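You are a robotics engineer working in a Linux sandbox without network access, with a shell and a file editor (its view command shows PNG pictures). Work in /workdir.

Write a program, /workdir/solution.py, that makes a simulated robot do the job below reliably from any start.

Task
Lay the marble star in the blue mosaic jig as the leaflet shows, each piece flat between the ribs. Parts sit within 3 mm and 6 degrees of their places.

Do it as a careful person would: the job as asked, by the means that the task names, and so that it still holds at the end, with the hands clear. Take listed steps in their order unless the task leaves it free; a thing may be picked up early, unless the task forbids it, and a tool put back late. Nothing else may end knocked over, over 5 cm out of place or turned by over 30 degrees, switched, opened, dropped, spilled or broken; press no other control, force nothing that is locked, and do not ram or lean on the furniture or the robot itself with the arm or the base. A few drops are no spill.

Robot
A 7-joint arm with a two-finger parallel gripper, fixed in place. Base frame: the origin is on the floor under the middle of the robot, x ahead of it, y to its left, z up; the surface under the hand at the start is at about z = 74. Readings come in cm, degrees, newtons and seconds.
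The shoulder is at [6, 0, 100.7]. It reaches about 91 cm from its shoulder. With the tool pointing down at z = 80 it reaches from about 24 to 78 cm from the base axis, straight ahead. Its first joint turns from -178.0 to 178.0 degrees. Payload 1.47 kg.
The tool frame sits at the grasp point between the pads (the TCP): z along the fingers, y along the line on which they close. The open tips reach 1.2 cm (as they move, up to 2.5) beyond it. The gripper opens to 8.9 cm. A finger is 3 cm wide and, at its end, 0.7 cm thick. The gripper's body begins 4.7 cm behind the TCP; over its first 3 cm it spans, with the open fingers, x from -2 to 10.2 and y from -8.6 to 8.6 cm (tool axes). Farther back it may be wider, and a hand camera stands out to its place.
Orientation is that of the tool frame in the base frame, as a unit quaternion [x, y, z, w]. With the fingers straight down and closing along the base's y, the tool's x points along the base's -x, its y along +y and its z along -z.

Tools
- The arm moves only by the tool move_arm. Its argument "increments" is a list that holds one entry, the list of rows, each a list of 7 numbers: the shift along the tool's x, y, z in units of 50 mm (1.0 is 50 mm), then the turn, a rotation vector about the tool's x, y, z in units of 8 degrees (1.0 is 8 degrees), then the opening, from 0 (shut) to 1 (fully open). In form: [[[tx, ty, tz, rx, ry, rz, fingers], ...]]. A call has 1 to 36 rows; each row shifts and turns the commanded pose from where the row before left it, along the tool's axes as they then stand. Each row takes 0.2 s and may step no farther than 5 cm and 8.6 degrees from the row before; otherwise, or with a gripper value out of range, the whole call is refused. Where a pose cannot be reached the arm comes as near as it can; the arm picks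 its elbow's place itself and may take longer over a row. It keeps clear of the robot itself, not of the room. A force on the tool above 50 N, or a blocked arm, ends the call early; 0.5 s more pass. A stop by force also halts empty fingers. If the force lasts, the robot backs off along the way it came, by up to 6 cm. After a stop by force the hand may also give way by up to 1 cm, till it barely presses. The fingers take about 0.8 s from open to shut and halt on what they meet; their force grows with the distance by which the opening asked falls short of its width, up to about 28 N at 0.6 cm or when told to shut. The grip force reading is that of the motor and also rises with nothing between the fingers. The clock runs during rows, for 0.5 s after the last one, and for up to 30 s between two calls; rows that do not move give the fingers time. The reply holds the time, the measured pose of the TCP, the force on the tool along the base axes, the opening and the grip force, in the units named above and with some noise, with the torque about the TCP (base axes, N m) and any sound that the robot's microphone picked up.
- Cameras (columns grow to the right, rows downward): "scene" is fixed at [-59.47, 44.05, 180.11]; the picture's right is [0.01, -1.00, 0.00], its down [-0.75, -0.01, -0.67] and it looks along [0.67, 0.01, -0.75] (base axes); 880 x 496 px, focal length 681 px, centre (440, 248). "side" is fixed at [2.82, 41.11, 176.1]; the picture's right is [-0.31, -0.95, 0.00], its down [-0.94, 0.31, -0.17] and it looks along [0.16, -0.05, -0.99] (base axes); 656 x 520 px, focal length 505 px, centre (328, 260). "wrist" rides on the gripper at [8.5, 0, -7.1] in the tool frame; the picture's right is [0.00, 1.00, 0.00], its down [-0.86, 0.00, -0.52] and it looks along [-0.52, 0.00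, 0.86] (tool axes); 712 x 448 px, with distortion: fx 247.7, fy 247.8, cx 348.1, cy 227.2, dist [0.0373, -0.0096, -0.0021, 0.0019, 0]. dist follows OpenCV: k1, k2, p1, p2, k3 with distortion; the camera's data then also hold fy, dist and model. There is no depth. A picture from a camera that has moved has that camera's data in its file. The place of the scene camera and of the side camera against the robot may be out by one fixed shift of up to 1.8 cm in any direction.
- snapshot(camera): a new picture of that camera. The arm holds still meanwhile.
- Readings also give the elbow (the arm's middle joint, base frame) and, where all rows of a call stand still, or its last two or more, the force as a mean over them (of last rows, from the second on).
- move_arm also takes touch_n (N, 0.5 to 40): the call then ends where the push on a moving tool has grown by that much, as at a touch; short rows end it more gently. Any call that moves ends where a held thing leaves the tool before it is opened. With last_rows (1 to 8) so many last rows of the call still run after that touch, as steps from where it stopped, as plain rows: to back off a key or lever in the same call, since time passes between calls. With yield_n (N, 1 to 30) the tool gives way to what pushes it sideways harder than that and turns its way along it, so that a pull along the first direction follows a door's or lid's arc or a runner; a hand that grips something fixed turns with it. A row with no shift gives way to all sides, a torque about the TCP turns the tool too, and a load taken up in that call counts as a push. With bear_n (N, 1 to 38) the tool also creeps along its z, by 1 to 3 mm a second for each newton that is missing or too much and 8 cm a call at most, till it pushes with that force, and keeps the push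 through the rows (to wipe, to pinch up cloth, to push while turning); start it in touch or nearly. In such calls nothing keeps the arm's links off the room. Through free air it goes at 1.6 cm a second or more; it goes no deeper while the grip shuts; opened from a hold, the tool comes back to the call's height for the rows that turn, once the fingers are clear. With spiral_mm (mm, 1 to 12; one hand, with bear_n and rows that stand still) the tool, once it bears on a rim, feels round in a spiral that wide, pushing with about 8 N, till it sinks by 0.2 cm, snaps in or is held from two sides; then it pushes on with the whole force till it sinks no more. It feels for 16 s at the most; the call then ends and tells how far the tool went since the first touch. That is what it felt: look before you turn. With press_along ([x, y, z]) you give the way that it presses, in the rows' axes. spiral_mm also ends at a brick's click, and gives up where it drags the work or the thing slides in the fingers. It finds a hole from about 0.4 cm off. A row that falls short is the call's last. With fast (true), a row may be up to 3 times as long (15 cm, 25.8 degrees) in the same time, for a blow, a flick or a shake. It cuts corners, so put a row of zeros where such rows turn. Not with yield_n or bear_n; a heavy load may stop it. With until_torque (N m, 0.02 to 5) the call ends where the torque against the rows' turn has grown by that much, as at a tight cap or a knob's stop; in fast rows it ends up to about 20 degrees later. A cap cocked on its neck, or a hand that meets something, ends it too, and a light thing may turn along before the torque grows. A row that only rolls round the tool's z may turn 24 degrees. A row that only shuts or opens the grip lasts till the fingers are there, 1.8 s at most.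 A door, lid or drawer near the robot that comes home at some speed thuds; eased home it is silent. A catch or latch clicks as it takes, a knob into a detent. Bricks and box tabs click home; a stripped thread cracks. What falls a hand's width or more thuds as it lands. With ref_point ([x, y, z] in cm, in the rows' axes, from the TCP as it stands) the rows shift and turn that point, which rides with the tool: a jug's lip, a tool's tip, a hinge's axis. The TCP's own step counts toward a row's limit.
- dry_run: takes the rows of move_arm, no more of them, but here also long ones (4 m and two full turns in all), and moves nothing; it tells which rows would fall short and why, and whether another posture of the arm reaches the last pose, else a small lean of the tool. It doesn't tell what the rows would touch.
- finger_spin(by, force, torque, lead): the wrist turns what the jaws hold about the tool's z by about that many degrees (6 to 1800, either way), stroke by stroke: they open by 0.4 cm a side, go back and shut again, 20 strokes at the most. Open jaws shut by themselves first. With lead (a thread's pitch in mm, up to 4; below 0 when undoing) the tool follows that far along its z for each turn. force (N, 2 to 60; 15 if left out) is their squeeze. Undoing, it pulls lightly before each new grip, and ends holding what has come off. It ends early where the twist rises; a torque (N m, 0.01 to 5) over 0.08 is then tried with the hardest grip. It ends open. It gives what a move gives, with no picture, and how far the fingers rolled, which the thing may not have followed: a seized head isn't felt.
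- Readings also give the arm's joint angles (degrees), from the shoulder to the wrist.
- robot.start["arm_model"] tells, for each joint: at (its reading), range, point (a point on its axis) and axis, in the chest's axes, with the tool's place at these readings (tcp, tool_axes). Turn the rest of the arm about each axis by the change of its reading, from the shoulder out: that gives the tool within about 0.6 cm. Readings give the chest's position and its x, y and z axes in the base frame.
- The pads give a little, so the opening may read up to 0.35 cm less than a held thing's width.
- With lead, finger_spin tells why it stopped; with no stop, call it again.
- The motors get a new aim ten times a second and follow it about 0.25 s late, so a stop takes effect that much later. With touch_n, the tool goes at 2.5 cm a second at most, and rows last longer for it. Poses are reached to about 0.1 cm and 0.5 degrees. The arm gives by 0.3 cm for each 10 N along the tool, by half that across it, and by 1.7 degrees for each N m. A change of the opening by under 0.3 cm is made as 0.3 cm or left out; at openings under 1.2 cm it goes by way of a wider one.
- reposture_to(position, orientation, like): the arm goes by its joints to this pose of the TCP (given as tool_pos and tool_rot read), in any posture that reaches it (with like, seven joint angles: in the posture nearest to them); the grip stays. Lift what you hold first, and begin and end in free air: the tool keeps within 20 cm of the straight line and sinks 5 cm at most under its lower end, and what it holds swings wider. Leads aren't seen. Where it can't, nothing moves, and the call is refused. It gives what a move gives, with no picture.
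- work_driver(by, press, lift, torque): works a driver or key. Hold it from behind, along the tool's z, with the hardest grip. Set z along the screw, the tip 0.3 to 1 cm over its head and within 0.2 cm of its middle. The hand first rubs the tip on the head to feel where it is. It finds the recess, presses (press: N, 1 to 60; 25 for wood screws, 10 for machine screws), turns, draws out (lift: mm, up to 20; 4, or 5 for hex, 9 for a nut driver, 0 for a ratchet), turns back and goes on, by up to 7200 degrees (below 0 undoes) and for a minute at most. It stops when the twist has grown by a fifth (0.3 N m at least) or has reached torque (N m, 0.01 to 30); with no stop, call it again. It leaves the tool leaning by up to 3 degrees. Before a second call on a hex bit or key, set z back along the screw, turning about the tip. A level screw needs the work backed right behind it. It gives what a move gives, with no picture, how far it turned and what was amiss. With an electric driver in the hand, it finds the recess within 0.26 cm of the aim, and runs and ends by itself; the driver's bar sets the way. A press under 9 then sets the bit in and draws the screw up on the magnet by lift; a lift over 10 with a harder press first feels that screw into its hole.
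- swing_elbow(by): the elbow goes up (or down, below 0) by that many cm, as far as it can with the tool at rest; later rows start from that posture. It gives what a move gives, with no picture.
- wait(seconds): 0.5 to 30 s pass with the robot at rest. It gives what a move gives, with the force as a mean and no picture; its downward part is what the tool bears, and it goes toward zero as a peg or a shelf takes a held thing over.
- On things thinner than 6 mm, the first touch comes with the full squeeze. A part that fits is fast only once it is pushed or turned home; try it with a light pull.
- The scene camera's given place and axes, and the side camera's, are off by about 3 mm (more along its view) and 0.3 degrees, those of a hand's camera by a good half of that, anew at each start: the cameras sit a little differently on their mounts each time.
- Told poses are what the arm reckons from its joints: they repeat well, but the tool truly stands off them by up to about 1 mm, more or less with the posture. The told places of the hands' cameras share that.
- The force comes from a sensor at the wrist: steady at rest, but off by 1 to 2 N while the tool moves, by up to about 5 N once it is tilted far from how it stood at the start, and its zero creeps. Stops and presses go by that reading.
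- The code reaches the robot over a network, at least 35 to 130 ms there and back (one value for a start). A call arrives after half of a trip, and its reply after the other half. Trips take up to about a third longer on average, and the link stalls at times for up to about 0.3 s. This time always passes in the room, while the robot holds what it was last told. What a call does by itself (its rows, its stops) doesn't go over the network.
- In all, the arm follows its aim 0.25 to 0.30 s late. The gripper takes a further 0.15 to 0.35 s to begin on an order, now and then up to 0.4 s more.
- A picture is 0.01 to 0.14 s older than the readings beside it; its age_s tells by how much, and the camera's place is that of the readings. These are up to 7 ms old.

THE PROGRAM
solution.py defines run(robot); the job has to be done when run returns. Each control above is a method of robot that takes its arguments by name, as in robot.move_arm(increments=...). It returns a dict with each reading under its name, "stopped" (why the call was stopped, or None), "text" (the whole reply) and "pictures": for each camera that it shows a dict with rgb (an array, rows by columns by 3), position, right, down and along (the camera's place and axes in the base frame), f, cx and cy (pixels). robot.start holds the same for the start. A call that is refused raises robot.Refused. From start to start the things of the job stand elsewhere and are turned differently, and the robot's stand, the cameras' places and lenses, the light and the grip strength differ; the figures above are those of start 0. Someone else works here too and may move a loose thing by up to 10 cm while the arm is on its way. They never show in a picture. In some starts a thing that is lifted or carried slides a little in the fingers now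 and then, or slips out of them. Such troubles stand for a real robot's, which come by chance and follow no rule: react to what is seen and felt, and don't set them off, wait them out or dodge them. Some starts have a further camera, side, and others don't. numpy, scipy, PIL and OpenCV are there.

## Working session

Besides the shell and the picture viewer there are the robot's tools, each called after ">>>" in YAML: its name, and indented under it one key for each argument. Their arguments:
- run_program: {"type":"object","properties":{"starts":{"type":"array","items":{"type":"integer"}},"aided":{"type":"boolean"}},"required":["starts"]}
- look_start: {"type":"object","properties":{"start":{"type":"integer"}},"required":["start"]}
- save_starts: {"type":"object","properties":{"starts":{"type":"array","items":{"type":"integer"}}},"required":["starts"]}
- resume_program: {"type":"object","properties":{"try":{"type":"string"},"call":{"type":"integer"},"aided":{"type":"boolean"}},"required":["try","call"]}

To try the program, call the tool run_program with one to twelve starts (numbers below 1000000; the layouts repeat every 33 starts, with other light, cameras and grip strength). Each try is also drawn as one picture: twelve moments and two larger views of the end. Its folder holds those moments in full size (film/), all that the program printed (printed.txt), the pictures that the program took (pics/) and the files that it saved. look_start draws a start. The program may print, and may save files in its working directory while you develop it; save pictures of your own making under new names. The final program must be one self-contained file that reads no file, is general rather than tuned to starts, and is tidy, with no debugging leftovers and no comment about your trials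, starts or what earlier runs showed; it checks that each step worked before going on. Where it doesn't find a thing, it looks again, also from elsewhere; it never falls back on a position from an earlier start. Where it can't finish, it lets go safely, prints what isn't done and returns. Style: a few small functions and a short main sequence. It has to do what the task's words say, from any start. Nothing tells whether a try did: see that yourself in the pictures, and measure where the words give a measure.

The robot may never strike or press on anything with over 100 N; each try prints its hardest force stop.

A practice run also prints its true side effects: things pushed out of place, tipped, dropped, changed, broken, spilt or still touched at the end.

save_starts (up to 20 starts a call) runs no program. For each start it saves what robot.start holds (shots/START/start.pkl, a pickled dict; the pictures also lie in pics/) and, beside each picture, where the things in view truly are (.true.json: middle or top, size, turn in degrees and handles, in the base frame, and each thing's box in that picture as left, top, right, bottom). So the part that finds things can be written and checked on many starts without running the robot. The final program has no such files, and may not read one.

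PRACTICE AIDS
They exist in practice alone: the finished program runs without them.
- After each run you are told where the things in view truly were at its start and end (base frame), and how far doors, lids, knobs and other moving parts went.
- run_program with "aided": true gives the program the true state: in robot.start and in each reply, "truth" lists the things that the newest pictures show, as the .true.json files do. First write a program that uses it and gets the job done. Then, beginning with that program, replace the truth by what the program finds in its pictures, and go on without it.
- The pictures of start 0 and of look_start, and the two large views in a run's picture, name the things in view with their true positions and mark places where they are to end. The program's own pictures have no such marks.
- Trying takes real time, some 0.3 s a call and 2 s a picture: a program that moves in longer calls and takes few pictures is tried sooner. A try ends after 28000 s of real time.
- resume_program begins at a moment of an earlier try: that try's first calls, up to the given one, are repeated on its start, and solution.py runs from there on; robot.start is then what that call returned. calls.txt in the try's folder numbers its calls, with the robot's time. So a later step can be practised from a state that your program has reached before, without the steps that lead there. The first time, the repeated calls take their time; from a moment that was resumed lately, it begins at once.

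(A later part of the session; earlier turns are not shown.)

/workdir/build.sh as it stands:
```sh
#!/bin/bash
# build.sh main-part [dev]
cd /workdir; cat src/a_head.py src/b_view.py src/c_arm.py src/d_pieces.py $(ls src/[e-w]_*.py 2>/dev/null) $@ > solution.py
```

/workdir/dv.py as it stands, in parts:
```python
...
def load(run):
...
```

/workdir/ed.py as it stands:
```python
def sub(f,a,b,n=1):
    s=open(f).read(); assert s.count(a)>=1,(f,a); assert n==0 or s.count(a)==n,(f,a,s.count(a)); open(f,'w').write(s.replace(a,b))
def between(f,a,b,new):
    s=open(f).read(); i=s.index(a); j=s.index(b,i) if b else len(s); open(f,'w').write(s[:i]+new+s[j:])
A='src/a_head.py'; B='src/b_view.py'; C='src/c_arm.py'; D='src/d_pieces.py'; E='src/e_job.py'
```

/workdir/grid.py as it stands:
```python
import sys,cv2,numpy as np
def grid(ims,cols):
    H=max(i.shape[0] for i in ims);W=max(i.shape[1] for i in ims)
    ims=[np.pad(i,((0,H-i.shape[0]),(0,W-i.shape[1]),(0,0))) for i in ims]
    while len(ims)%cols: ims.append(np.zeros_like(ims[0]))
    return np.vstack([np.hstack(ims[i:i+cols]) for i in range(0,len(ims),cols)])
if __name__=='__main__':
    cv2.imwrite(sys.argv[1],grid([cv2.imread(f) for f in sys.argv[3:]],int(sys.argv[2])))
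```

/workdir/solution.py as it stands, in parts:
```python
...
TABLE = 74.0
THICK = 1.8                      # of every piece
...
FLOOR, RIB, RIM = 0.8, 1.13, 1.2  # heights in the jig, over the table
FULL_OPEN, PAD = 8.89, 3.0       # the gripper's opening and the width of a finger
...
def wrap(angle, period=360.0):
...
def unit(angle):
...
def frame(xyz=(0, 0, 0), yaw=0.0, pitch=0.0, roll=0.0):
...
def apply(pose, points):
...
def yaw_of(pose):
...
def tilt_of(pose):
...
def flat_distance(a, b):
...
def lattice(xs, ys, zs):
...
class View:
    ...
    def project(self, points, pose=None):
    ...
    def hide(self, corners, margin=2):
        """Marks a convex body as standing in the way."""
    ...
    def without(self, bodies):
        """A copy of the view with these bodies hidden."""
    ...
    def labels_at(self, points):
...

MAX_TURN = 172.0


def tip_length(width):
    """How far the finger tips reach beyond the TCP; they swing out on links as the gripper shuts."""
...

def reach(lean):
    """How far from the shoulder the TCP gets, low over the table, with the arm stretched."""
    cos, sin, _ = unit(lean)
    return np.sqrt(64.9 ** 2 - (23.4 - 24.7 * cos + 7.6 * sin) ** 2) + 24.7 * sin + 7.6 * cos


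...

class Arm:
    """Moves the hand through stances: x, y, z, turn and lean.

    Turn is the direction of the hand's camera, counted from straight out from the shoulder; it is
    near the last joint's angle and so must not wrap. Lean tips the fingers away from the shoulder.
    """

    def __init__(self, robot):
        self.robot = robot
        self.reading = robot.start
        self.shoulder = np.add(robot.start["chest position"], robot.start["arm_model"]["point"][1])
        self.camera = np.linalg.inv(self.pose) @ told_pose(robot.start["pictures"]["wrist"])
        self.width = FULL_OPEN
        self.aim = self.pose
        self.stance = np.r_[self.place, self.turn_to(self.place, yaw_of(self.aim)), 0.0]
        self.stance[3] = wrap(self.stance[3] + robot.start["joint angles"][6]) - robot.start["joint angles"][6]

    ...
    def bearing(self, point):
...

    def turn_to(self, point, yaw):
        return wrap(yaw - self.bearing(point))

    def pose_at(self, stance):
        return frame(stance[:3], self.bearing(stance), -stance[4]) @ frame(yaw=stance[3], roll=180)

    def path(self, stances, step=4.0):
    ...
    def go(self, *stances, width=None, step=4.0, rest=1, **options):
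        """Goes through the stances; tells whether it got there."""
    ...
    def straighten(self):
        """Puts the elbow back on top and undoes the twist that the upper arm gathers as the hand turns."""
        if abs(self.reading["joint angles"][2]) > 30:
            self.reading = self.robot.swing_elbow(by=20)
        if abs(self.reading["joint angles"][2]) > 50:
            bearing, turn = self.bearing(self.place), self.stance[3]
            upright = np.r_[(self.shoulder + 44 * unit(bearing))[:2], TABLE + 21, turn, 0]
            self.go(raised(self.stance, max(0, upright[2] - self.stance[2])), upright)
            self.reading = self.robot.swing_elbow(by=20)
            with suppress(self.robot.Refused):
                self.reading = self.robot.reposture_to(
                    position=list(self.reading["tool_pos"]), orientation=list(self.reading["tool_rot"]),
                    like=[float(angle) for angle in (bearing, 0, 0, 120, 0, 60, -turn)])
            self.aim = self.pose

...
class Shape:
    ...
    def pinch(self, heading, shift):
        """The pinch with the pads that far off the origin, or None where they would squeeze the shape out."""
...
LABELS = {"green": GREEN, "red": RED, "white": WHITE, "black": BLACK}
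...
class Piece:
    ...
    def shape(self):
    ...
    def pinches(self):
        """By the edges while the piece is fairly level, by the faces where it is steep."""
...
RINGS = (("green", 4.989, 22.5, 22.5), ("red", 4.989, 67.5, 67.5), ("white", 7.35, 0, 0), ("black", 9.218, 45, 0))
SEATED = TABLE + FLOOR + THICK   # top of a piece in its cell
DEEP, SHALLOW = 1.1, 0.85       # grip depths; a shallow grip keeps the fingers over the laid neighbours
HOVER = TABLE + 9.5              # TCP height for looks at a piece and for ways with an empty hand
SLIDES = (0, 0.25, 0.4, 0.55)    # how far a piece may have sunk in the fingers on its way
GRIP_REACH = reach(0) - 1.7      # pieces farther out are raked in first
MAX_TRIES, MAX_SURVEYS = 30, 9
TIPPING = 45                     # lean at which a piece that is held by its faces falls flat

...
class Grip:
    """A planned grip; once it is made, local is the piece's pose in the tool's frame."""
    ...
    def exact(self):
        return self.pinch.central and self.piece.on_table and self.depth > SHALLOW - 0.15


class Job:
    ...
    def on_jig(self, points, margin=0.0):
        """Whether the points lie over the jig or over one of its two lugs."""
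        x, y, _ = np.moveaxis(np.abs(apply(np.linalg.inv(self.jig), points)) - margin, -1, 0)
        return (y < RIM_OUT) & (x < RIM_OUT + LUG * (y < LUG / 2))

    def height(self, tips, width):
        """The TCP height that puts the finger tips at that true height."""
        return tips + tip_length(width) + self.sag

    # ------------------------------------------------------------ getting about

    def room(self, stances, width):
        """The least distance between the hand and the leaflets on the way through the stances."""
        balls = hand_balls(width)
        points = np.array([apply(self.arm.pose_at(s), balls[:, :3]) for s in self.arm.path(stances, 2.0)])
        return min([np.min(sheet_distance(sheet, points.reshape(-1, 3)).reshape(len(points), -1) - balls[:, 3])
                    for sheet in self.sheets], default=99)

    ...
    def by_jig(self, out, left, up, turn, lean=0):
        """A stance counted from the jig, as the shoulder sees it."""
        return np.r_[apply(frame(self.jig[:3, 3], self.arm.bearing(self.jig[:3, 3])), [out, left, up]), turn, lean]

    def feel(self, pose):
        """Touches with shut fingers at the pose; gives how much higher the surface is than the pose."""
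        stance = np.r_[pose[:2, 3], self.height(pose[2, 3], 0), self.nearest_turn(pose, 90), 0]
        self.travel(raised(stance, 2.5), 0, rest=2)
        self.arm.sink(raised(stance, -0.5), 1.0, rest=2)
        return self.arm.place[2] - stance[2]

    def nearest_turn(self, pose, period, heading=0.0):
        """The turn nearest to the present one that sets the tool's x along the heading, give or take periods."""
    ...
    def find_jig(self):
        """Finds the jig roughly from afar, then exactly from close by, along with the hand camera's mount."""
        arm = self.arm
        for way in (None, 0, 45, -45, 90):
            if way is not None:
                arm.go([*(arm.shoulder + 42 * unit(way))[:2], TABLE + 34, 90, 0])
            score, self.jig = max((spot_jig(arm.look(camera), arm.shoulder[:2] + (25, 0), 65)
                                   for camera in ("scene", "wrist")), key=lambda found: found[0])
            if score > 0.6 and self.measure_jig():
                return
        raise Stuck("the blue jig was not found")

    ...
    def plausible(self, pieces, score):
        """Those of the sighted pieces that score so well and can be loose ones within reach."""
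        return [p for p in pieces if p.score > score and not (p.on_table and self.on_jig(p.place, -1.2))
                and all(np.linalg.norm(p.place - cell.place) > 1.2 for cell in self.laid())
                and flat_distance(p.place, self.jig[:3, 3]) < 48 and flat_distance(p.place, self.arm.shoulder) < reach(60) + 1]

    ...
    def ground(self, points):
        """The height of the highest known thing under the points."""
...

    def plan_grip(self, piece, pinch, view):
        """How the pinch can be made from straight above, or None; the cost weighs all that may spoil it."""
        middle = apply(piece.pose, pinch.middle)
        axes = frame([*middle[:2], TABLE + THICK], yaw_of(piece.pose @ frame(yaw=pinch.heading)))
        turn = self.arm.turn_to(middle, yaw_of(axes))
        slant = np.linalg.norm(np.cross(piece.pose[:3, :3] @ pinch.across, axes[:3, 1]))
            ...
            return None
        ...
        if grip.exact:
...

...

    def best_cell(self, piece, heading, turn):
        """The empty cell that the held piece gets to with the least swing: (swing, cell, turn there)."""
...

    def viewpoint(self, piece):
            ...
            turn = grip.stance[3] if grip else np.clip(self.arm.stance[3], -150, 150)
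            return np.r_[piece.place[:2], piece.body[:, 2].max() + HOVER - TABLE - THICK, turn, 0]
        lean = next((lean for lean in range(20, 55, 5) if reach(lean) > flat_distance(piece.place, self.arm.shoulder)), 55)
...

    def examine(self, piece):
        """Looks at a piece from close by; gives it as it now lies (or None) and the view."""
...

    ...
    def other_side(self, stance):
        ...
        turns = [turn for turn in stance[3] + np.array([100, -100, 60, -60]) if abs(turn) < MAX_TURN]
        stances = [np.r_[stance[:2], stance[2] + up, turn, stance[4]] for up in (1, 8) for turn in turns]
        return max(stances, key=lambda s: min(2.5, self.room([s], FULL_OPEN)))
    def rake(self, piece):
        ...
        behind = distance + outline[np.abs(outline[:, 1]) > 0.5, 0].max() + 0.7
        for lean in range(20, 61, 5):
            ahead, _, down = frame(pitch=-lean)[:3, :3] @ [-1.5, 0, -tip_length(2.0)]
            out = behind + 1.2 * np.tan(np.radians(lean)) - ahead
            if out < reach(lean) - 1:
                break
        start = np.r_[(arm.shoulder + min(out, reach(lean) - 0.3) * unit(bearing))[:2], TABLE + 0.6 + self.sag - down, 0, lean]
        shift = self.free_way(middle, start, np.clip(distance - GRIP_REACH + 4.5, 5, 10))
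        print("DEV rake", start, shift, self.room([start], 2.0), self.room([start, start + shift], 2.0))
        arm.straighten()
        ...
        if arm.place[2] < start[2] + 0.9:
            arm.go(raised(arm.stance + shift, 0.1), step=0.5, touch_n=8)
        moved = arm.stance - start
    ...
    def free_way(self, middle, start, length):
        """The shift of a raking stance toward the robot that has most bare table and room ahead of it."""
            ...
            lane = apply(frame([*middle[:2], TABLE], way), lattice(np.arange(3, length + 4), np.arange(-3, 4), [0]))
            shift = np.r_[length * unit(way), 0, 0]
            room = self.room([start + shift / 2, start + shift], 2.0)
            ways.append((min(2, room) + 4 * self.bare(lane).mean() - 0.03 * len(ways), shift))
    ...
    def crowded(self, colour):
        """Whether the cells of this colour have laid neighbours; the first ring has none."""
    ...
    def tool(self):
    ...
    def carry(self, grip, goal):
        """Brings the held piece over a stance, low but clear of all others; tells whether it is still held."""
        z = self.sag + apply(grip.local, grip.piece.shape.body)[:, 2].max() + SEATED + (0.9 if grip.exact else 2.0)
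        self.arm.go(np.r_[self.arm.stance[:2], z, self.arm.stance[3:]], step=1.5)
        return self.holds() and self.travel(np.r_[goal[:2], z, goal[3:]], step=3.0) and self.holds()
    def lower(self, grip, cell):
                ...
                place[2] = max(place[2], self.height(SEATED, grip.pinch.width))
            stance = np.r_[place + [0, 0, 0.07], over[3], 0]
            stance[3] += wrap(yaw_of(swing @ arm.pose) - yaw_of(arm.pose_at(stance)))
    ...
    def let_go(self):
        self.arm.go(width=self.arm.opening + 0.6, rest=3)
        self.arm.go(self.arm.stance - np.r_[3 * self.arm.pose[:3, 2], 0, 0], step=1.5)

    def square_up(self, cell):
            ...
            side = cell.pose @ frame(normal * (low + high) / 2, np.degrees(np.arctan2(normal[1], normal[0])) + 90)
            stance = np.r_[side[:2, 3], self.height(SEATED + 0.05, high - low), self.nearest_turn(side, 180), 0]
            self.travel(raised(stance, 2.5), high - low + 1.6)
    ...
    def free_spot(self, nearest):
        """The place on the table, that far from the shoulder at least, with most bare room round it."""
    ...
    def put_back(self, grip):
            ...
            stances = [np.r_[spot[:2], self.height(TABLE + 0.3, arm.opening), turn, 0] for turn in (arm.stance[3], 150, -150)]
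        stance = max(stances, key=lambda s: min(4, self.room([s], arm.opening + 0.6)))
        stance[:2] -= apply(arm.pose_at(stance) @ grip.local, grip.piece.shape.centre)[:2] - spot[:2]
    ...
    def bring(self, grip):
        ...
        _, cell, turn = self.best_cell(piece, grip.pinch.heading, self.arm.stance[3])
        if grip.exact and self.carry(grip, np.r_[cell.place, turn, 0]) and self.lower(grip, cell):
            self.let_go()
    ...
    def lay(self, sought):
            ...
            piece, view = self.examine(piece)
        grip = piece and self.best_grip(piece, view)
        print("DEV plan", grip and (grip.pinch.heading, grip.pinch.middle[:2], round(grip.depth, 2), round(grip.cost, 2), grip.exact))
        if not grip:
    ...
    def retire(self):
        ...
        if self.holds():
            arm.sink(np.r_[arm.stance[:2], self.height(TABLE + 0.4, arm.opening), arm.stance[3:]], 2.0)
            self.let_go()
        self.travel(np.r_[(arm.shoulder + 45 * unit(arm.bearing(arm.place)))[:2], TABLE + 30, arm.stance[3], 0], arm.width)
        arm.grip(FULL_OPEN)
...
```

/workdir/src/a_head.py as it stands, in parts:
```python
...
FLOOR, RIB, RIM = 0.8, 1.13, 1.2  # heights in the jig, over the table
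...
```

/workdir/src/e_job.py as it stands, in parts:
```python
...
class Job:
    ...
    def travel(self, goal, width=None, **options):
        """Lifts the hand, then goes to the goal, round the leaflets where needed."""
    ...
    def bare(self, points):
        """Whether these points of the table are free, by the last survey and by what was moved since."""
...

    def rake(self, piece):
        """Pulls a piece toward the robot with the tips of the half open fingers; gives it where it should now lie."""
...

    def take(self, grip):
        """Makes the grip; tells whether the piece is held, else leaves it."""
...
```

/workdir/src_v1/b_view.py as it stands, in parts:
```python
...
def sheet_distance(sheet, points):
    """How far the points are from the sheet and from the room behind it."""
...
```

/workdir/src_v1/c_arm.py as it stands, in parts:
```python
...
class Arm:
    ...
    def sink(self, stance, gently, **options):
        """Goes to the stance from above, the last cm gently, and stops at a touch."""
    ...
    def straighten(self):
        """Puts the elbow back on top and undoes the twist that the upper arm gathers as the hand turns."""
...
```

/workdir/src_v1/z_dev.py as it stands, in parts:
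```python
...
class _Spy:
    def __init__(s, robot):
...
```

View /workdir/v/a.png

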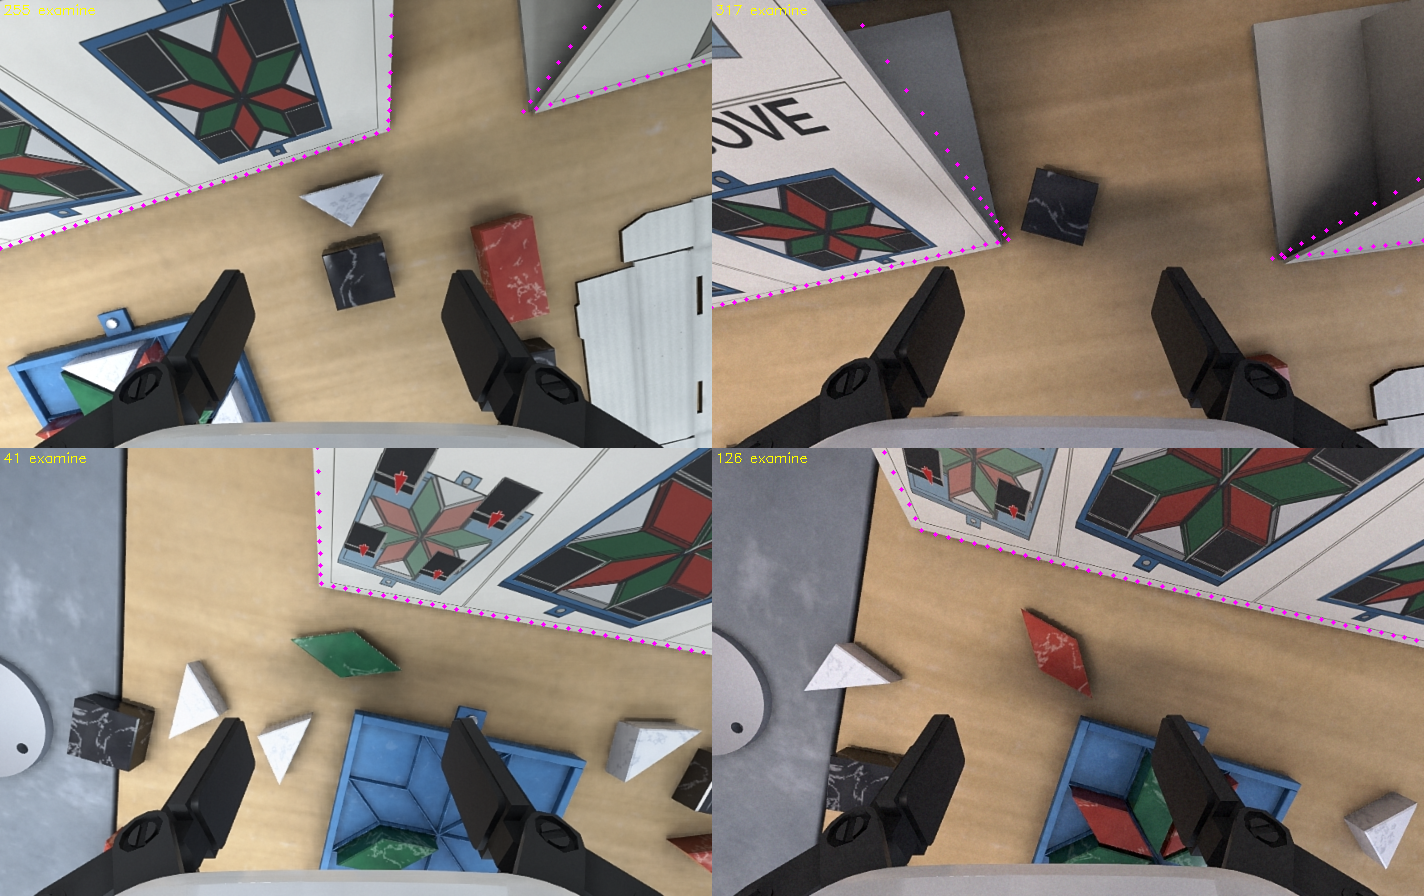

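```bash
cd /workdir && cp -r src src_v2 && cat > e1.py <<'EOF'
from ed import *
# ---- arm
between(C,'def reach(lean):','class Arm:','''def stance_at(place, turn, lean=0.0, pitch=0.0):
    """How the hand stands: the TCP's x, y and z, then three angles.

    Turn is the direction of the hand's camera, counted from straight out from the shoulder; it is near the
    last joint's angle and so must not wrap. Lean tips the fingers away from the shoulder. Pitch tips them
    toward the camera's side, about the line on which they close.
    """
    return np.r_[place, turn, lean, pitch]


def shifted(stance, by):
    return stance + np.r_[by, 0, 0, 0]


def raised(stance, by):
    return shifted(stance, [0, 0, by])


def finger_parts(width):
    """The corners of the convex parts of both fingers and their links, in the tool frame."""
    pad, tip = width / 2, tip_length(width)
    parts = [lattice((-1.55, 1.55), (pad, pad + 0.75), (tip, tip - 4)),
             lattice((-1.55, 1.55), (pad + 0.3, pad + 1.3), (tip - 1.8, tip - 5)),
             np.vstack([lattice((-1.7, 1.7), (pad + 0.3, pad + 1.8), (tip - 3.6, tip - 5)),
                        lattice((-1.7, 1.7), (pad + 0.3, pad + 4.6), (tip - 6.4, tip - 7))])]
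    return [part * [1, side, 1] for part in parts for side in (1, -1)]


def hand_balls(width):
    """The hand as balls in the tool frame: rows of x, y, z and radius."""
    fingers = np.vstack(finger_parts(width))
    body = [(8.5, 0, -7.1, 2.4), (5, 0, -9, 3.5), (0, 0, -9, 5), (0, 0, -16, 6.5), (0, 0, -24, 6.5)]
    return np.vstack([np.c_[fingers, np.zeros(len(fingers))], body])


def hide_hand(view, tool, width):
    """Marks what the fingers, their links and the gripper's body cover in the hand's picture."""
    for part in finger_parts(width):
        view.hide(apply(tool, part), 1)
    view.clear[int(view.project(apply(tool, [2, 0, -4.4]))[1]):] = 0


''')
between(C,'    """Moves the hand through stances: x','    def __init__(self, robot):','''    """Moves the hand through stances and takes pictures."""

''')
sub(C,'np.r_[self.place, self.turn_to(self.place, yaw_of(self.aim)), 0.0]','stance_at(self.place, self.turn_to(self.place, yaw_of(self.aim)))')
sub(C,'''frame(yaw=stance[3], roll=180)
''','''frame(yaw=stance[3], pitch=-stance[5], roll=180)

    def slack(self, stance):
        """How much farther the arm could stretch at the stance."""
        axis = self.pose_at(stance)[:3, 2]
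        way = stance[:3] - HAND_LENGTH * axis - self.shoulder
        return ARM_LENGTH - np.hypot(way @ axis, np.linalg.norm(np.cross(way, axis)) - WRIST_OFFSET)
''')
sub(C,'MAX_TURN = 172.0\n','MAX_TURN = 172.0\nARM_LENGTH, WRIST_OFFSET, HAND_LENGTH = 64.9, 7.6, 24.7\n')
sub(C,'np.r_[(self.shoulder + 44 * unit(bearing))[:2], TABLE + 21, turn, 0]','stance_at(self.out(44, bearing, TABLE + 21), turn)')
sub(C,'''    def turn_to(self, point, yaw):''','''    def out(self, distance, bearing, z):
        return np.r_[(self.shoulder + distance * unit(bearing))[:2], z]

    def turn_to(self, point, yaw):''')
# ---- job
sub(E,'GRIP_REACH = reach(0) - 1.7      # pieces farther out are raked in first\n','GRIP_REACH, FULL_REACH = 70.8, 88.5  # from the shoulder, with the fingers straight down and leaning\n')
sub(E,'return self.pinch.central and self.piece.on_table and self.depth > SHALLOW - 0.15','return self.pinch.central and self.piece.on_table and not self.stance[5] and self.depth > SHALLOW - 0.15')
between(E,'    def height(self, tips, width):','    # ------------------------------------------------------------ getting about','''    def height(self, tips, width, pitch=0.0):
        """The TCP height that puts the lowest edge of the finger tips at that true height."""
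        return tips + unit(pitch) @ [tip_length(width), PAD / 2, 0] + self.sag

''')
sub(E,'np.r_[apply(frame(self.jig[:3, 3], self.arm.bearing(self.jig[:3, 3])), [out, left, up]), turn, lean]','stance_at(apply(frame(self.jig[:3, 3], self.arm.bearing(self.jig[:3, 3])), [out, left, up]), turn, lean)')
sub(E,'np.r_[pose[:2, 3], self.height(pose[2, 3], 0), self.nearest_turn(pose, 90), 0]','stance_at([*pose[:2, 3], self.height(pose[2, 3], 0)], self.nearest_turn(pose, 90))')
sub(E,'arm.go([*(arm.shoulder + 42 * unit(way))[:2], TABLE + 34, 90, 0])','arm.go(stance_at(arm.out(42, way, TABLE + 34), 90))')
sub(E,'reach(60) + 1]','FULL_REACH]')
between(E,'    def plan_grip(self, piece, pinch, view):','    def best_cell(self','''    def plan_grip(self, piece, pinch, pitch, view):
        """How the pinch can be made from above, or None; the cost weighs all that may spoil it."""
        middle = apply(piece.pose, pinch.middle)
        axes = frame([*middle[:2], TABLE + THICK], yaw_of(piece.pose @ frame(yaw=pinch.heading)))
        turn = self.arm.turn_to(middle, yaw_of(axes))
        slant = np.linalg.norm(np.cross(piece.pose[:3, :3] @ pinch.across, axes[:3, 1]))
        x, y, _ = np.abs(apply(np.linalg.inv(axes) @ piece.pose, piece.shape.rims)).T
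        plain = piece.on_table and not pitch
        opening = 2 * y[x < PAD / 2 + 0.2 + pitch / 50].max(initial=0) + (1.0 if plain else 1.3)
        across = np.linspace(pinch.width / 2 + 0.25, opening / 2 + 0.85, 4)
        prints = apply(axes, lattice(np.linspace(-1.6, 1.6, 9), np.r_[across, -across], [0]))
        top = apply(piece.pose, pinch.touches)[:, 2].min()
        deep = SHALLOW if pinch.central and plain and self.crowded(piece.colour) else DEEP + 2 * slant + 0.3 * bool(pitch)
        depth = min(deep, top - self.ground(prints) - 0.08)
        place = apply(axes, [-pitch / 100, 0, 0])
        stance = stance_at([*place[:2], self.height(top - depth, pinch.width, pitch)], turn, 0, pitch)
        if abs(turn) > MAX_TURN or depth < 0.22 + pitch / 100 or opening > FULL_OPEN or self.arm.slack(stance) < 1.5:
            return None
        room = self.room([stance], opening)
        cost = max(0, 4 - room) / 4 + 3 * slant + pitch / 40 + abs(turn - self.arm.stance[3]) / 400
        grip = Grip(piece, pinch, stance, opening, depth, cost)
        if grip.exact:
            grip.cost += self.best_cell(piece, pinch.heading, turn)[0] / 200 + 2 * (deep - depth)
        else:
            grip.cost += 3 + pinch.risk + 1.2 / depth
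        grip.cost += sum(4 * (abs(pose[:3, 1] @ axes[:3, 1]) > 0.95) * np.exp(-flat_distance(pose[:3, 3], middle))
                         for pose in self.blocked)
        if view:
            crowd = np.isin(view.labels_at(prints), list(LABELS.values())) & ~self.on_jig(prints)
            grip.cost += 8 * crowd.mean()
        return grip if room > 0.6 else None

    def best_grip(self, piece, view=None, pitches=(0,)):
        view = view and view.without([piece.body])
        grips = [self.plan_grip(piece, pinch, pitch, view) for pinch in piece.pinches() for pitch in pitches]
        return min(filter(None, grips), key=lambda grip: grip.cost, default=None)

''')
between(E,'            return np.r_[piece.place[:2], piece.body','    def examine(self','''            return stance_at([*piece.place[:2], piece.body[:, 2].max() + HOVER - TABLE - THICK], turn)
        lean = next((lean for lean in range(20, 55, 5) if self.arm.slack(stance_at(piece.place, 0, lean)) > 0), 55)
        back = frame(yaw=self.arm.bearing(piece.place), pitch=-lean)[:3, 2]
        stances = [stance_at(piece.place + distance * back, 0, lean) for distance in (10, 14, 20, 28)]
        return max(stances, key=lambda stance: min(2, self.room([stance], FULL_OPEN)))

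''')
sub(E,'[np.r_[stance[:2], stance[2] + up, turn, stance[4]] for up','[stance_at(raised(stance, up)[:3], turn, stance[4]) for up')
between(E,'        for lean in range(20, 61, 5):','        print("DEV rake"','''        for lean in range(20, 61, 5):
            out = behind + 1.2 * np.tan(np.radians(lean)) + unit(lean) @ [PAD / 2, -tip_length(2.0), 0]
            start = stance_at(arm.out(out, bearing, self.height(TABLE + 0.6, 2.0, lean)), 0, lean)
            if arm.slack(start) > 1:
                break
        shift = self.free_way(middle, start, np.clip(distance - GRIP_REACH + 4.5, 5, 10))
''')
sub(E,'self.room([start, start + shift], 2.0)','self.room([start, shifted(start, shift)], 2.0)',2)
sub(E,'arm.go(raised(arm.stance + shift, 0.1), step=0.5, touch_n=8)','arm.go(shifted(raised(arm.stance, 0.1), shift), step=0.5, touch_n=8)')
sub(E,'''            shift = np.r_[length * unit(way), 0, 0]
            room = self.room([start + shift / 2, start + shift], 2.0)''','''            shift = length * unit(way)
            room = self.room([shifted(start, shift / 2), shifted(start, shift)], 2.0)''')
sub(E,'''        z = self.sag + apply(grip.local, grip.piece.shape.body)[:, 2].max() + SEATED + (0.9 if grip.exact else 2.0)
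''','''        lowest = apply(self.tool() @ grip.local, grip.piece.shape.body)[:, 2].min()
        z = self.arm.place[2] + SEATED + (0.9 if grip.exact else 2.0) - lowest
''')
sub(E,'np.r_[place + [0, 0, 0.07], over[3], 0]','stance_at(place + [0, 0, 0.07], over[3])')
sub(E,'self.arm.go(self.arm.stance - np.r_[3 * self.arm.pose[:3, 2], 0, 0], step=1.5)','self.arm.go(shifted(self.arm.stance, -3 * self.arm.pose[:3, 2]), step=1.5)')
sub(E,'np.r_[side[:2, 3], self.height(SEATED + 0.05, high - low), self.nearest_turn(side, 180), 0]','stance_at([*side[:2, 3], self.height(SEATED + 0.05, high - low)], self.nearest_turn(side, 180))')
between(E,'        arm = self.arm\n        on_edge =','        stance = max(stances, key=lambda s: min(4','''        arm, pitch = self.arm, grip.stance[5]
        on_edge = tilt_of(grip.piece.pose) > 15 and abs(arm.opening - THICK) < 0.3
        spot = self.free_spot(48 if on_edge or pitch else 28)
        if on_edge:
            turns = np.copysign(90, grip.local[1, 2]) * np.r_[1, -1]
            stances = [stance_at([*spot[:2], TABLE + 3 + self.sag], turn, TIPPING) for turn in turns]
        else:
            place = [*spot[:2], self.height(TABLE + 0.3, arm.opening, pitch)]
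            stances = [stance_at(place, turn, 0, pitch) for turn in ([0] if pitch else [arm.stance[3], 150, -150])]
''')
sub(E,'self.carry(grip, np.r_[cell.place, turn, 0])','self.carry(grip, stance_at(cell.place, turn))')
sub(E,'''        grip = piece and self.best_grip(piece, view)
''','''        grip = piece and (self.best_grip(piece, view) or self.best_grip(piece, view, PITCHES))
''')
sub(E,'(grip.pinch.heading, grip.pinch.middle[:2],','(grip.pinch.heading, grip.stance[3:], grip.pinch.middle[:2],')
sub(E,'self.height(TABLE + 0.4, arm.opening), arm.stance[3:]]','self.height(TABLE + 0.4, arm.opening, arm.stance[5]), arm.stance[3:]]')
sub(E,'np.r_[(arm.shoulder + 45 * unit(arm.bearing(arm.place)))[:2], TABLE + 30, arm.stance[3], 0]','stance_at(arm.out(45, arm.bearing(arm.place), TABLE + 30), arm.stance[3])')
sub(E,'TIPPING = 45 ','PITCHES = (10, 20, 30, 40, 50)   # for pieces that can\'t be gripped from straight above\nTIPPING = 45 ')
EOF
python e1.py && ./build.sh src/z_dev.py && grep -n "np.r_\[.*, 0\]" solution.py; grep -n "reach(" solution.py; cat > t_mc.py <<'EOF'
from solution import *
import pickle,json,glob,time,sys
from dv import load
class R: pass
def mkjob(run):
    L=load(run+'/'); j=L[-1]['job']; r=R(); r.start=pickle.load(open('shots/0/start.pkl','rb'))
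    job=Job(r); job.jig=j['jig']; job.sheets=j['sheets']
    for cell, ((_, distance, way, yaw), quarter) in zip(job.cells, product(RINGS, (0, 90, 180, 270))):
        cell.pose = job.jig @ frame(yaw=quarter) @ frame(distance * unit(way) + [0, 0, FLOOR + THICK], yaw)
    job.arm.stance=stance_at([40,40,85],0,20)
    return job
if __name__=='__main__':
    for run,col,xy,yaws in (('016_start30','white',(70.2,37.5),range(0,360,30)),('016_start55','black',(72.4,49.5),(22,0,45,67)),('016_start30','green',(43.5,60),range(0,180,15))):
        job=mkjob(run)
        for yaw in yaws:
            p=Piece(col,frame([*xy,75.8],yaw),1); t=time.time(); g=job.best_grip(p) or job.best_grip(p,None,PITCHES)
            print(run,col,yaw,g and (g.pinch.heading,g.stance,round(g.depth,2),round(g.cost,2),round(job.room([g.stance],g.opening),2),round(job.arm.slack(g.stance),1)),round(time.time()-t,2))
EOF
python t_mc.py
```

```text
329:    return stance + np.r_[by, 0, 0, 0]
016_start30 white 0 (45.0, array([70.19, 35.82, 77.08, 15.79,  0.  , 20.  ]), 1.4, 4.82, 4.03, 6.6) 0.09
016_start30 white 30 (45.0, array([70.8 , 35.17, 76.93, 46.45,  0.  , 10.  ]), 1.4, 5.0, 2.84, 1.6) 0.09
016_start30 white 60 (-45.0, array([ 67.87,  38.1 ,  76.93, -16.6 ,   0.  ,  10.  ]), 1.4, 4.98, 2.59, 3.8) 0.09
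016_start30 white 90 (-45.0, array([68.52, 37.49, 77.08, 14.02,  0.  , 20.  ]), 1.4, 4.82, 3.97, 7.3) 0.1
016_start30 white 120 (-90.0, array([69.25, 36.95, 77.07, -0.29,  0.  , 10.  ]), 1.4, 4.71, 2.48, 3.4) 0.1
016_start30 white 150 (-90.0, array([69.6 , 36.46, 77.21, 30.1 ,  0.  , 20.  ]), 1.4, 4.8, 3.42, 6.0) 0.1
016_start30 white 180 (-135.0, array([69.22, 38.19, 77.08, 13.83,  0.  , 20.  ]), 1.4, 4.98, 3.1, 6.3) 0.1
016_start30 white 210 (-135.0, array([69.04, 37.71, 76.93, 44.06,  0.  , 10.  ]), 1.4, 5.01, 2.28, 2.0) 0.1
016_start30 white 240 (135.0, array([ 70.41,  36.34,  76.93, -14.41,   0.  ,  10.  ]), 1.4, 4.95, 2.2, 2.6) 0.1
016_start30 white 270 (90.0, array([ 69.1 ,  37.5 ,  77.07, -30.68,   0.  ,  10.  ]), 1.4, 4.85, 2.22, 2.7) 0.1
016_start30 white 300 (90.0, array([69.25, 36.95, 77.07, -0.29,  0.  , 10.  ]), 1.4, 4.71, 2.48, 3.4) 0.1
016_start30 white 330 (45.0, array([ 68.48,  35.82,  76.93, -14.81,   0.  ,  10.  ]), 1.4, 4.71, 3.67, 4.5) 0.1
016_start55 black 22 (45.0, array([71.81, 48.12, 76.72, 30.65,  0.  , 50.  ]), 1.4, 6.49, 0.79, 3.9) 0.11
016_start55 black 0 None 0.1
016_start55 black 45 (0.0, array([70.77, 47.87, 77.11,  8.5 ,  0.  , 30.  ]), 1.4, 5.89, 0.79, 2.9) 0.1
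016_start55 black 67 (0.0, array([70.92, 46.  , 77.11, 31.56,  0.  , 30.  ]), 1.4, 5.81, 2.25, 2.3) 0.1
016_start30 green 0 (-22.5, array([ 43.5 ,  60.  ,  77.14, -80.49,   0.  ,   0.  ]), 1.1, 0.43, 3.26, 1.7) 0.03
016_start30 green 15 (-22.5, array([ 43.5 ,  60.  ,  77.14, -65.49,   0.  ,   0.  ]), 1.1, 0.47, 3.26, 1.7) 0.02
016_start30 green 30 (-22.5, array([ 43.5 ,  60.  ,  77.14, -50.49,   0.  ,   0.  ]), 1.1, 0.63, 2.75, 1.7) 0.02
016_start30 green 45 (-157.5, array([  43.5 ,   60.  ,   77.14, -170.49,    0.  ,    0.  ]), 1.1, 0.63, 3.97, 1.7) 0.02
016_start30 green 60 (22.5, array([43.5 , 60.  , 77.14, 24.51,  0.  ,  0.  ]), 1.1, 0.35, 3.17, 1.7) 0.02
016_start30 green 75 (22.5, array([43.5 , 60.  , 77.14, 39.51,  0.  ,  0.  ]), 1.1, 0.28, 3.29, 1.7) 0.02
016_start30 green 90 (22.5, array([43.5 , 60.  , 77.14, 54.51,  0.  ,  0.  ]), 1.1, 0.38, 3.24, 1.7) 0.02
016_start30 green 105 (-22.5, array([43.5 , 60.  , 77.14, 24.51,  0.  ,  0.  ]), 1.1, 0.4, 3.17, 1.7) 0.02
016_start30 green 120 (-22.5, array([43.5 , 60.  , 77.14, 39.51,  0.  ,  0.  ]), 1.1, 0.48, 3.29, 1.7) 0.02
016_start30 green 135 (-22.5, array([43.5 , 60.  , 77.14, 54.51,  0.  ,  0.  ]), 1.1, 0.46, 3.24, 1.7) 0.03
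016_start30 green 150 (-157.5, array([ 43.5 ,  60.  ,  77.14, -65.49,   0.  ,   0.  ]), 1.1, 0.41, 3.26, 1.7) 0.03
016_start30 green 165 (-22.5, array([43.5 , 60.  , 77.14, 84.51,  0.  ,  0.  ]), 1.1, 0.4, 3.31, 1.7) 0.03
```

```bash
cd /workdir && cat > e2.py <<'EOF'
from ed import *
sub(E,'''        middle = apply(piece.pose, pinch.middle)
        axes = frame([*middle[:2], TABLE + THICK], yaw_of(piece.pose @ frame(yaw=pinch.heading)))''','''        middle = apply(piece.pose, pinch.touches.mean(0) if pitch else pinch.middle)
        axes = frame([*middle[:2], TABLE + THICK], yaw_of(piece.pose @ frame(yaw=pinch.heading)))''')
EOF
python e2.py && ./build.sh src/z_dev.py && python t_mc.py | grep start55; cat > t_mc2.py <<'EOF'
from t_mc import *
import matplotlib; matplotlib.use('Agg'); import matplotlib.pyplot as plt
rng=np.random.default_rng(0)
def rake_room(job,piece,width=2.0,turn=0,side=0):
    arm,shape=job.arm,piece.shape
    middle = apply(piece.pose, shape.middle)
    bearing, distance = arm.bearing(middle), flat_distance(middle, arm.shoulder)
    outline = apply(np.linalg.inv(frame(middle, bearing)) @ piece.pose, np.vstack([shape.border, shape.corners]))
    behind = distance + outline[np.abs(outline[:, 1]) > 0.5*(width>0), 0].max() + 0.7
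    for lean in range(20, 61, 5):
        out = behind + 1.2 * np.tan(np.radians(lean)) + unit(lean) @ [PAD / 2, -tip_length(width), 0]
        start = stance_at(arm.out(out, bearing, job.height(TABLE + 0.6, width, lean))+side*unit(bearing+90), 0, lean)
        if arm.slack(start) > 1: break
    if arm.slack(start)<0: return -9
    return max(job.room([start,shifted(start,8*unit(bearing+180+w))],width) for w in (0,15,-15,30,-30))
job=mkjob('016_start55'); print('55',[rake_room(job,Piece('black',frame([72.4,49.5,75.8],22),1),w,0,s) for w in (2,0) for s in (0,-1)])
job=mkjob('016_start30'); print('30',[rake_room(job,Piece('white',frame([70.2,37.5,75.8],-140),1),w,0,s) for w in (2,0) for s in (0,-1)])
fig,ax=plt.subplots(1,2,figsize=(16,8))
for a,run in zip(ax,('016_start30','016_start55')):
    job=mkjob(run); n=0; cnt={}
    while n<500:
        r,b=rng.uniform(66,84),rng.uniform(10,70); col=rng.choice(['green','white','black'])
        p=Piece(col,frame(job.arm.out(r,b,75.8),rng.uniform(0,360)),1)
        pts=apply(p.pose,p.shape.rims)
        if min(sheet_distance(s,pts).min() for s in job.sheets)<1 or job.on_jig(pts,0.5).any(): continue
        if min(sheet_distance(s,pts).min() for s in job.sheets)>6: continue
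        n+=1
        k='v' if job.best_grip(p) else 'p' if job.best_grip(p,None,PITCHES) else 'r' if rake_room(job,p)>0.3 else 's' if max(rake_room(job,p,0,0,s) for s in (0,1,-1))>0.3 else 'x'
        cnt[k]=cnt.get(k,0)+1
        if k in 'rsx': a.fill(*apply(p.pose,p.shape.corners)[:,:2].T,fill=False,color=dict(r='b',s='c',x='r')[k])
        else: a.plot(*p.place[:2],'.',color=dict(v='k',p='g')[k])
    for s in job.sheets: a.plot(*apply(s,[[0,-21,0],[0,21,0]])[:,:2].T,'m')
    a.set_aspect(1); a.set_xlim(25,95); a.set_ylim(10,85); print(run,cnt)
plt.tight_layout(); plt.savefig('v/a.png',dpi=80)
EOF
python t_mc2.py
```

```text
016_start55 black 22 None 0.11
016_start55 black 0 None 0.11
016_start55 black 45 (0.0, array([70.93, 48.03, 77.11,  8.48,  0.  , 30.  ]), 1.4, 6.01, 0.61, 2.7) 0.11
016_start55 black 67 (0.0, array([71.86, 48.22, 77.1 , 30.65,  0.  , 40.  ]), 1.4, 6.07, 0.64, 2.4) 0.11Traceback (most recent call last):
  File "/workdir/t_mc2.py", line 2, in <module>
    import matplotlib; matplotlib.use('Agg'); import matplotlib.pyplot as plt
    ^^^^^^^^^^^^^^^^^
ModuleNotFoundError: No module named 'matplotlib'
```

```bash
cd /workdir && python - <<'EOF'
s=open('t_mc2.py').read()
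s=s.replace("import matplotlib; matplotlib.use('Agg'); import matplotlib.pyplot as plt\n","")
s=s.replace("fig,ax=plt.subplots(1,2,figsize=(16,8))","ax=[np.full((750,700,3),255,np.uint8) for _ in range(2)]; px=lambda P: np.int32(np.c_[(np.atleast_2d(P)[:,0]-25)*10,(85-np.atleast_2d(P)[:,1])*10])")
s=s.replace("a.fill(*apply(p.pose,p.shape.corners)[:,:2].T,fill=False,color=dict(r='b',s='c',x='r')[k])","cv2.polylines(a,[px(apply(p.pose,p.shape.corners))],True,dict(r=(255,0,0),s=(200,200,0),x=(0,0,255))[k])")
s=s.replace("a.plot(*p.place[:2],'.',color=dict(v='k',p='g')[k])","cv2.circle(a,tuple(map(int,px(p.place)[0])),2,dict(v=(0,0,0),p=(0,180,0))[k],-1)")
s=s.replace("a.plot(*apply(s,[[0,-21,0],[0,21,0]])[:,:2].T,'m')","cv2.polylines(a,[px(apply(s,[[0,-21,0],[0,21,0]]))],False,(255,0,255),2)")
s=s.replace("a.set_aspect(1); a.set_xlim(25,95); a.set_ylim(10,85); ","")
s=s.replace("plt.tight_layout(); plt.savefig('v/a.png',dpi=80)","cv2.imwrite('v/a.png',np.hstack(ax))")
open('t_mc2.py','w').write(s)
EOF
python t_mc2.py
```

```text
55 [0.0, 0.0915834197820331, 0.12966445244122582, 1.062393981337145]
30 [0.1628667194609008, 0.3992414569351084, 0.09057737388712894, 0.33758757511674276]
016_start30 {'p': 271, 'v': 206, 's': 5, 'r': 11, 'x': 7}
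016_start55 {'p': 370, 'v': 117, 'r': 8, 'x': 4, 's': 1}
```

View /workdir/v/a.png

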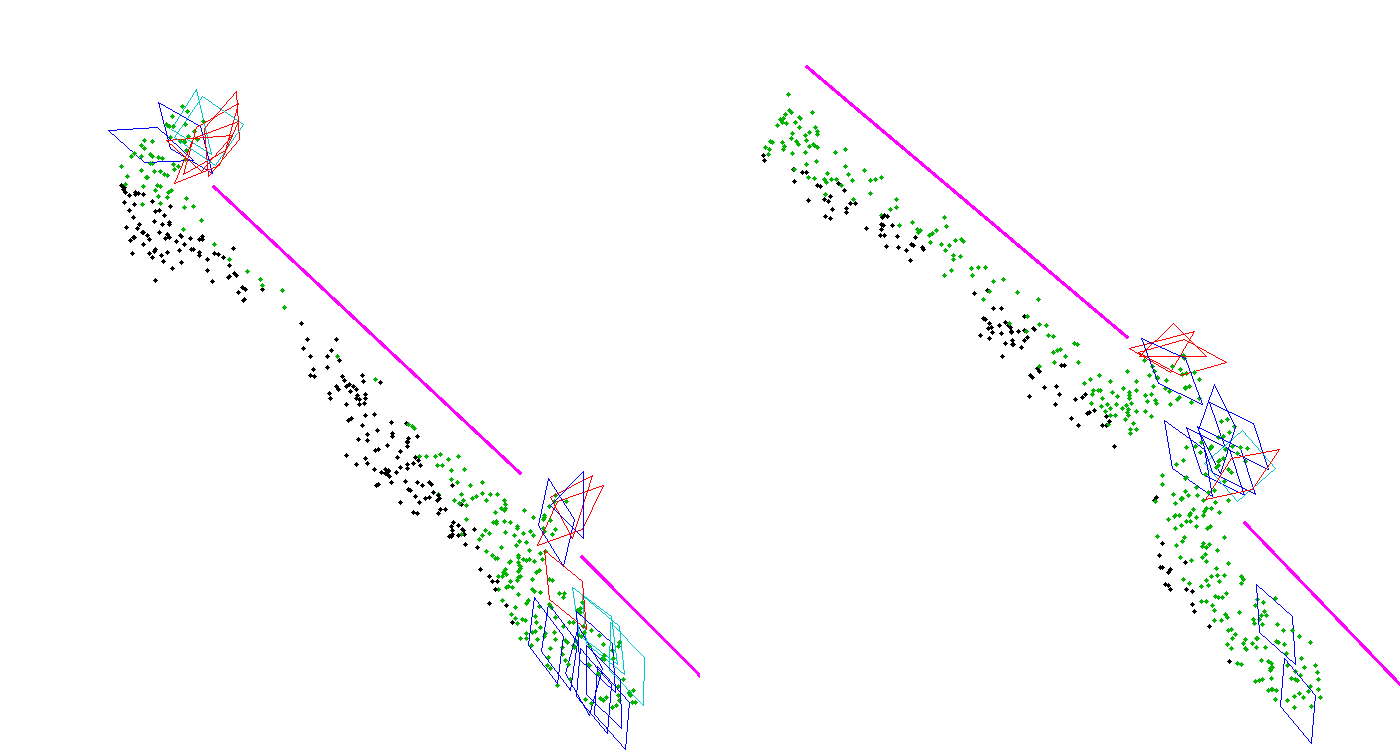

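```bash
cd /workdir && cat > e3.py <<'EOF'
from ed import *
between(E,'    def rake(self, piece):','    def take(self, grip):','''    def plan_rake(self, piece, turn, pitch, width):
        """Finger tips set behind the piece to pull it away: (worth, stance, pull, width), or None."""
        arm, middle = self.arm, apply(piece.pose, piece.shape.middle)
        axes = frame([*middle[:2], TABLE], arm.bearing(middle) + turn)
        x, y, _ = apply(np.linalg.inv(axes) @ piece.pose, piece.shape.rims).T
        behind = x[np.abs(np.abs(y) - width / 2 - 0.6) < 1.1].max() + 0.7 + 1.2 * np.tan(np.radians(pitch))
        place = apply(axes, [behind + unit(pitch) @ [PAD / 2, -tip_length(width), 0], 0, 0])
        start = stance_at([*place[:2], self.height(TABLE + 0.6, width, pitch)], arm.turn_to(place, yaw_of(axes)), 0, pitch)
        pull = -PULL * axes[:3, 0]
        prints = apply(axes, lattice(behind + np.linspace(0, 1, 3), np.linspace(-1, 1, 3) * (width / 2 + 0.7), [0]))
        if min(arm.slack(start), arm.slack(shifted(start, pull))) < 0.3 or self.ground(prints) > TABLE + RIM + 0.1:
            return None
        room = self.room([start, shifted(start, pull)], width)
        lane = apply(axes, lattice(-np.arange(3, PULL + 4), np.arange(-3, 4), [0]))
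        out = flat_distance(middle + pull, arm.shoulder)
        worth = (min(2, room) + 4 * self.bare(lane).mean() + width / 4 - pitch / 60 - abs(turn) / 150
                 - 2 * self.on_jig(prints).any() - 0.3 * max(0, out - GRIP_REACH + 3, 32 - out))
        return (worth, start, pull, width) if room > 0.3 else None

    def rake(self, piece):
        """Pulls a piece that can't be gripped over the table; gives it where it should now lie."""
        arm = self.arm
        plans = [self.plan_rake(piece, *way) for way in product(range(-150, 151, 15), range(10, 61, 10), (2.0, 0.0))]
        if not any(plans):
            return piece
        _, start, pull, width = max(filter(None, plans), key=lambda plan: plan[0])
        print("DEV rake", start, pull, width, self.room([start], width), arm.slack(start))
        arm.straighten()
        self.travel(raised(start, 4), width)
        arm.sink(start, 0)
        if np.linalg.norm(arm.place - start[:3]) < 0.9:
            arm.go(shifted(raised(arm.stance, 0.1), pull), step=0.5, touch_n=8)
        moved = (arm.place - start[:3]) * [1, 1, 0]
        arm.go(shifted(arm.stance, -0.06 * moved), raised(arm.stance, 5))
        return Piece(piece.colour, frame(0.8 * moved) @ piece.pose, piece.score)

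''')
sub(E,'TIPPING = 45 ','PULL = 7.0                       # how far the fingers go when they rake a piece\nTIPPING = 45 ')
EOF
python e3.py && ./build.sh src/z_dev.py && python - <<'EOF'
s=open('t_mc2.py').read()
i=s.index('def rake_room'); j=s.index('ax=[np.full')
s=s[:i]+'''Job.bare=lambda self,p: ~self.on_jig(p)
def rk(job,p):
    pl=[job.plan_rake(p, *way) for way in product(range(-150, 151, 15), range(10, 61, 10), (2.0, 0.0))]
    return max(filter(None,pl),key=lambda p:p[0],default=None)
job=mkjob('016_start55'); t=time.time(); r=rk(job,Piece('black',frame([72.4,49.5,75.8],22),1)); print('55',r,job.room([r[1]],r[3]),job.arm.slack(r[1]),time.time()-t)
job=mkjob('016_start30'); print('30',rk(job,Piece('white',frame([70.2,37.5,75.8],-140),1)))
'''+s[j:]
s=s.replace("'r' if rake_room(job,p)>0.3 else 's' if max(rake_room(job,p,0,0,s) for s in (0,1,-1))>0.3 else 'x'","'x' if not (r:=rk(job,p)) else 'r' if r[3] else 's'")
open('t_mc2.py','w').write(s)
EOF
python t_mc2.py
```

```text
Traceback (most recent call last):
  File "/workdir/t_mc2.py", line 7, in <module>
    job=mkjob('016_start55'); t=time.time(); r=rk(job,Piece('black',frame([72.4,49.5,75.8],22),1)); print('55',r,job.room([r[1]],r[3]),job.arm.slack(r[1]),time.time()-t)
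                                                                                                                           ~^^^
TypeError: 'NoneType' object is not subscriptable
```

```bash
cd /workdir && cat > e4.py <<'EOF'
from ed import *
between(E,'    def plan_rake(self, piece','        pull = -PULL','''    def plan_rake(self, piece, turn, pitch, width, side):
        """Finger tips set behind the piece to pull it away: (worth, stance, pull, width), or None."""
        arm, middle = self.arm, apply(piece.pose, piece.shape.middle)
        axes = frame([*middle[:2], TABLE], arm.bearing(middle) + turn) @ frame([0, side, 0])
        x, y, _ = apply(np.linalg.inv(axes) @ piece.pose, piece.shape.rims).T
        behind = x[np.abs(np.abs(y) - width / 2 - 0.5) < 0.9].max(initial=0) + 0.5 + np.tan(np.radians(pitch))
        place = apply(axes, [behind + unit(pitch) @ [PAD / 2, -tip_length(width), 0], 0, 0])
        start = stance_at([*place[:2], self.height(TABLE + 0.8, width, pitch)], arm.turn_to(place, yaw_of(axes)), 0, pitch)
''')
sub(E,'- abs(turn) / 150\n','- abs(turn) / 150 - abs(side)\n')
sub(E,'''        plans = [self.plan_rake(piece, *way) for way in product(range(-150, 151, 15), range(10, 61, 10), (2.0, 0.0))]
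''','''        ways = product(range(-150, 151, 15), range(10, 61, 10), (2.0, 0.0), (0, -1.2, 1.2))
        plans = [self.plan_rake(piece, *way) for way in ways]
''')
sub(E,'np.linalg.norm(arm.place - start[:3]) < 0.9','np.linalg.norm(arm.place - start[:3]) < 0.7')
EOF
python e4.py && ./build.sh src/z_dev.py && sed -i 's/(2.0, 0.0))\]/(2.0, 0.0),(0,-1.2,1.2))]/' t_mc2.py && python t_mc2.py
```

```text
55 (1.5299003177978112, array([73.89, 52.95, 77.35, 28.75,  0.  , 60.  ]), array([-2.77, -6.43, -0.  ]), 2.0) 0.9412776818775406 0.585258972203448 0.16678166389465332
30 (5.331075702792108, array([ 72.78,  36.35,  77.71, -43.34,   0.  ,  30.  ]), array([-6.77,  1.79, -0.  ]), 2.0)
016_start30 {'p': 271, 'v': 206, 's': 8, 'r': 13, 'x': 2}
016_start55 {'p': 370, 'v': 117, 's': 2, 'r': 10, 'x': 1}
```

```bash
cd /workdir && cat > src/x_resume.py <<'EOF'
def _arm_init(arm, robot):
    arm.robot, arm.reading = robot, robot.start
    arm.shoulder = np.array([6, 0, 100.7]); arm.camera = np.array(CAMERA); arm.width = FULL_OPEN; arm.aim = arm.pose
    arm.stance = stance_at(arm.place, arm.turn_to(arm.place, yaw_of(arm.pose)), tilt_of(arm.pose))
Arm.__init__ = _arm_init
def _find(self):
    self.jig = np.array(JIG); self.sag = SAG; self.sheets = [np.array(s) for s in SHEETS]
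    for cell, ((_, distance, way, yaw), quarter), f in zip(self.cells, product(RINGS, (0, 90, 180, 270)), FILLED):
        cell.pose = self.jig @ frame(yaw=quarter) @ frame(distance * unit(way) + [0, 0, FLOOR + THICK], yaw); cell.filled = f
Job.find_jig = _find
Job.feel_floor = lambda self: None
EOF
cat > mkres.py <<'EOF'
import sys,subprocess
from dv import *
run,n=sys.argv[1],int(sys.argv[2])
j=[e for e in load(run+'/') if e['n']<=n+1][-1]['job']
subprocess.run(['./build.sh','src/z_dev.py','src/x_resume.py',*sys.argv[3:]])
open('solution.py','a').write(f"\nCAMERA={j['camera'].tolist()}\nJIG={j['jig'].tolist()}\nSAG={float(j['sag'])}\nSHEETS={[s.tolist() for s in j['sheets']]}\nFILLED={[bool(f) for f in j['filled']]}\n")
EOF
python mkres.py 016_start55 316; tail -1 solution.py
```

```text
FILLED=[True, True, True, True, True, True, True, True, True, True, True, True, True, True, False, True]
```

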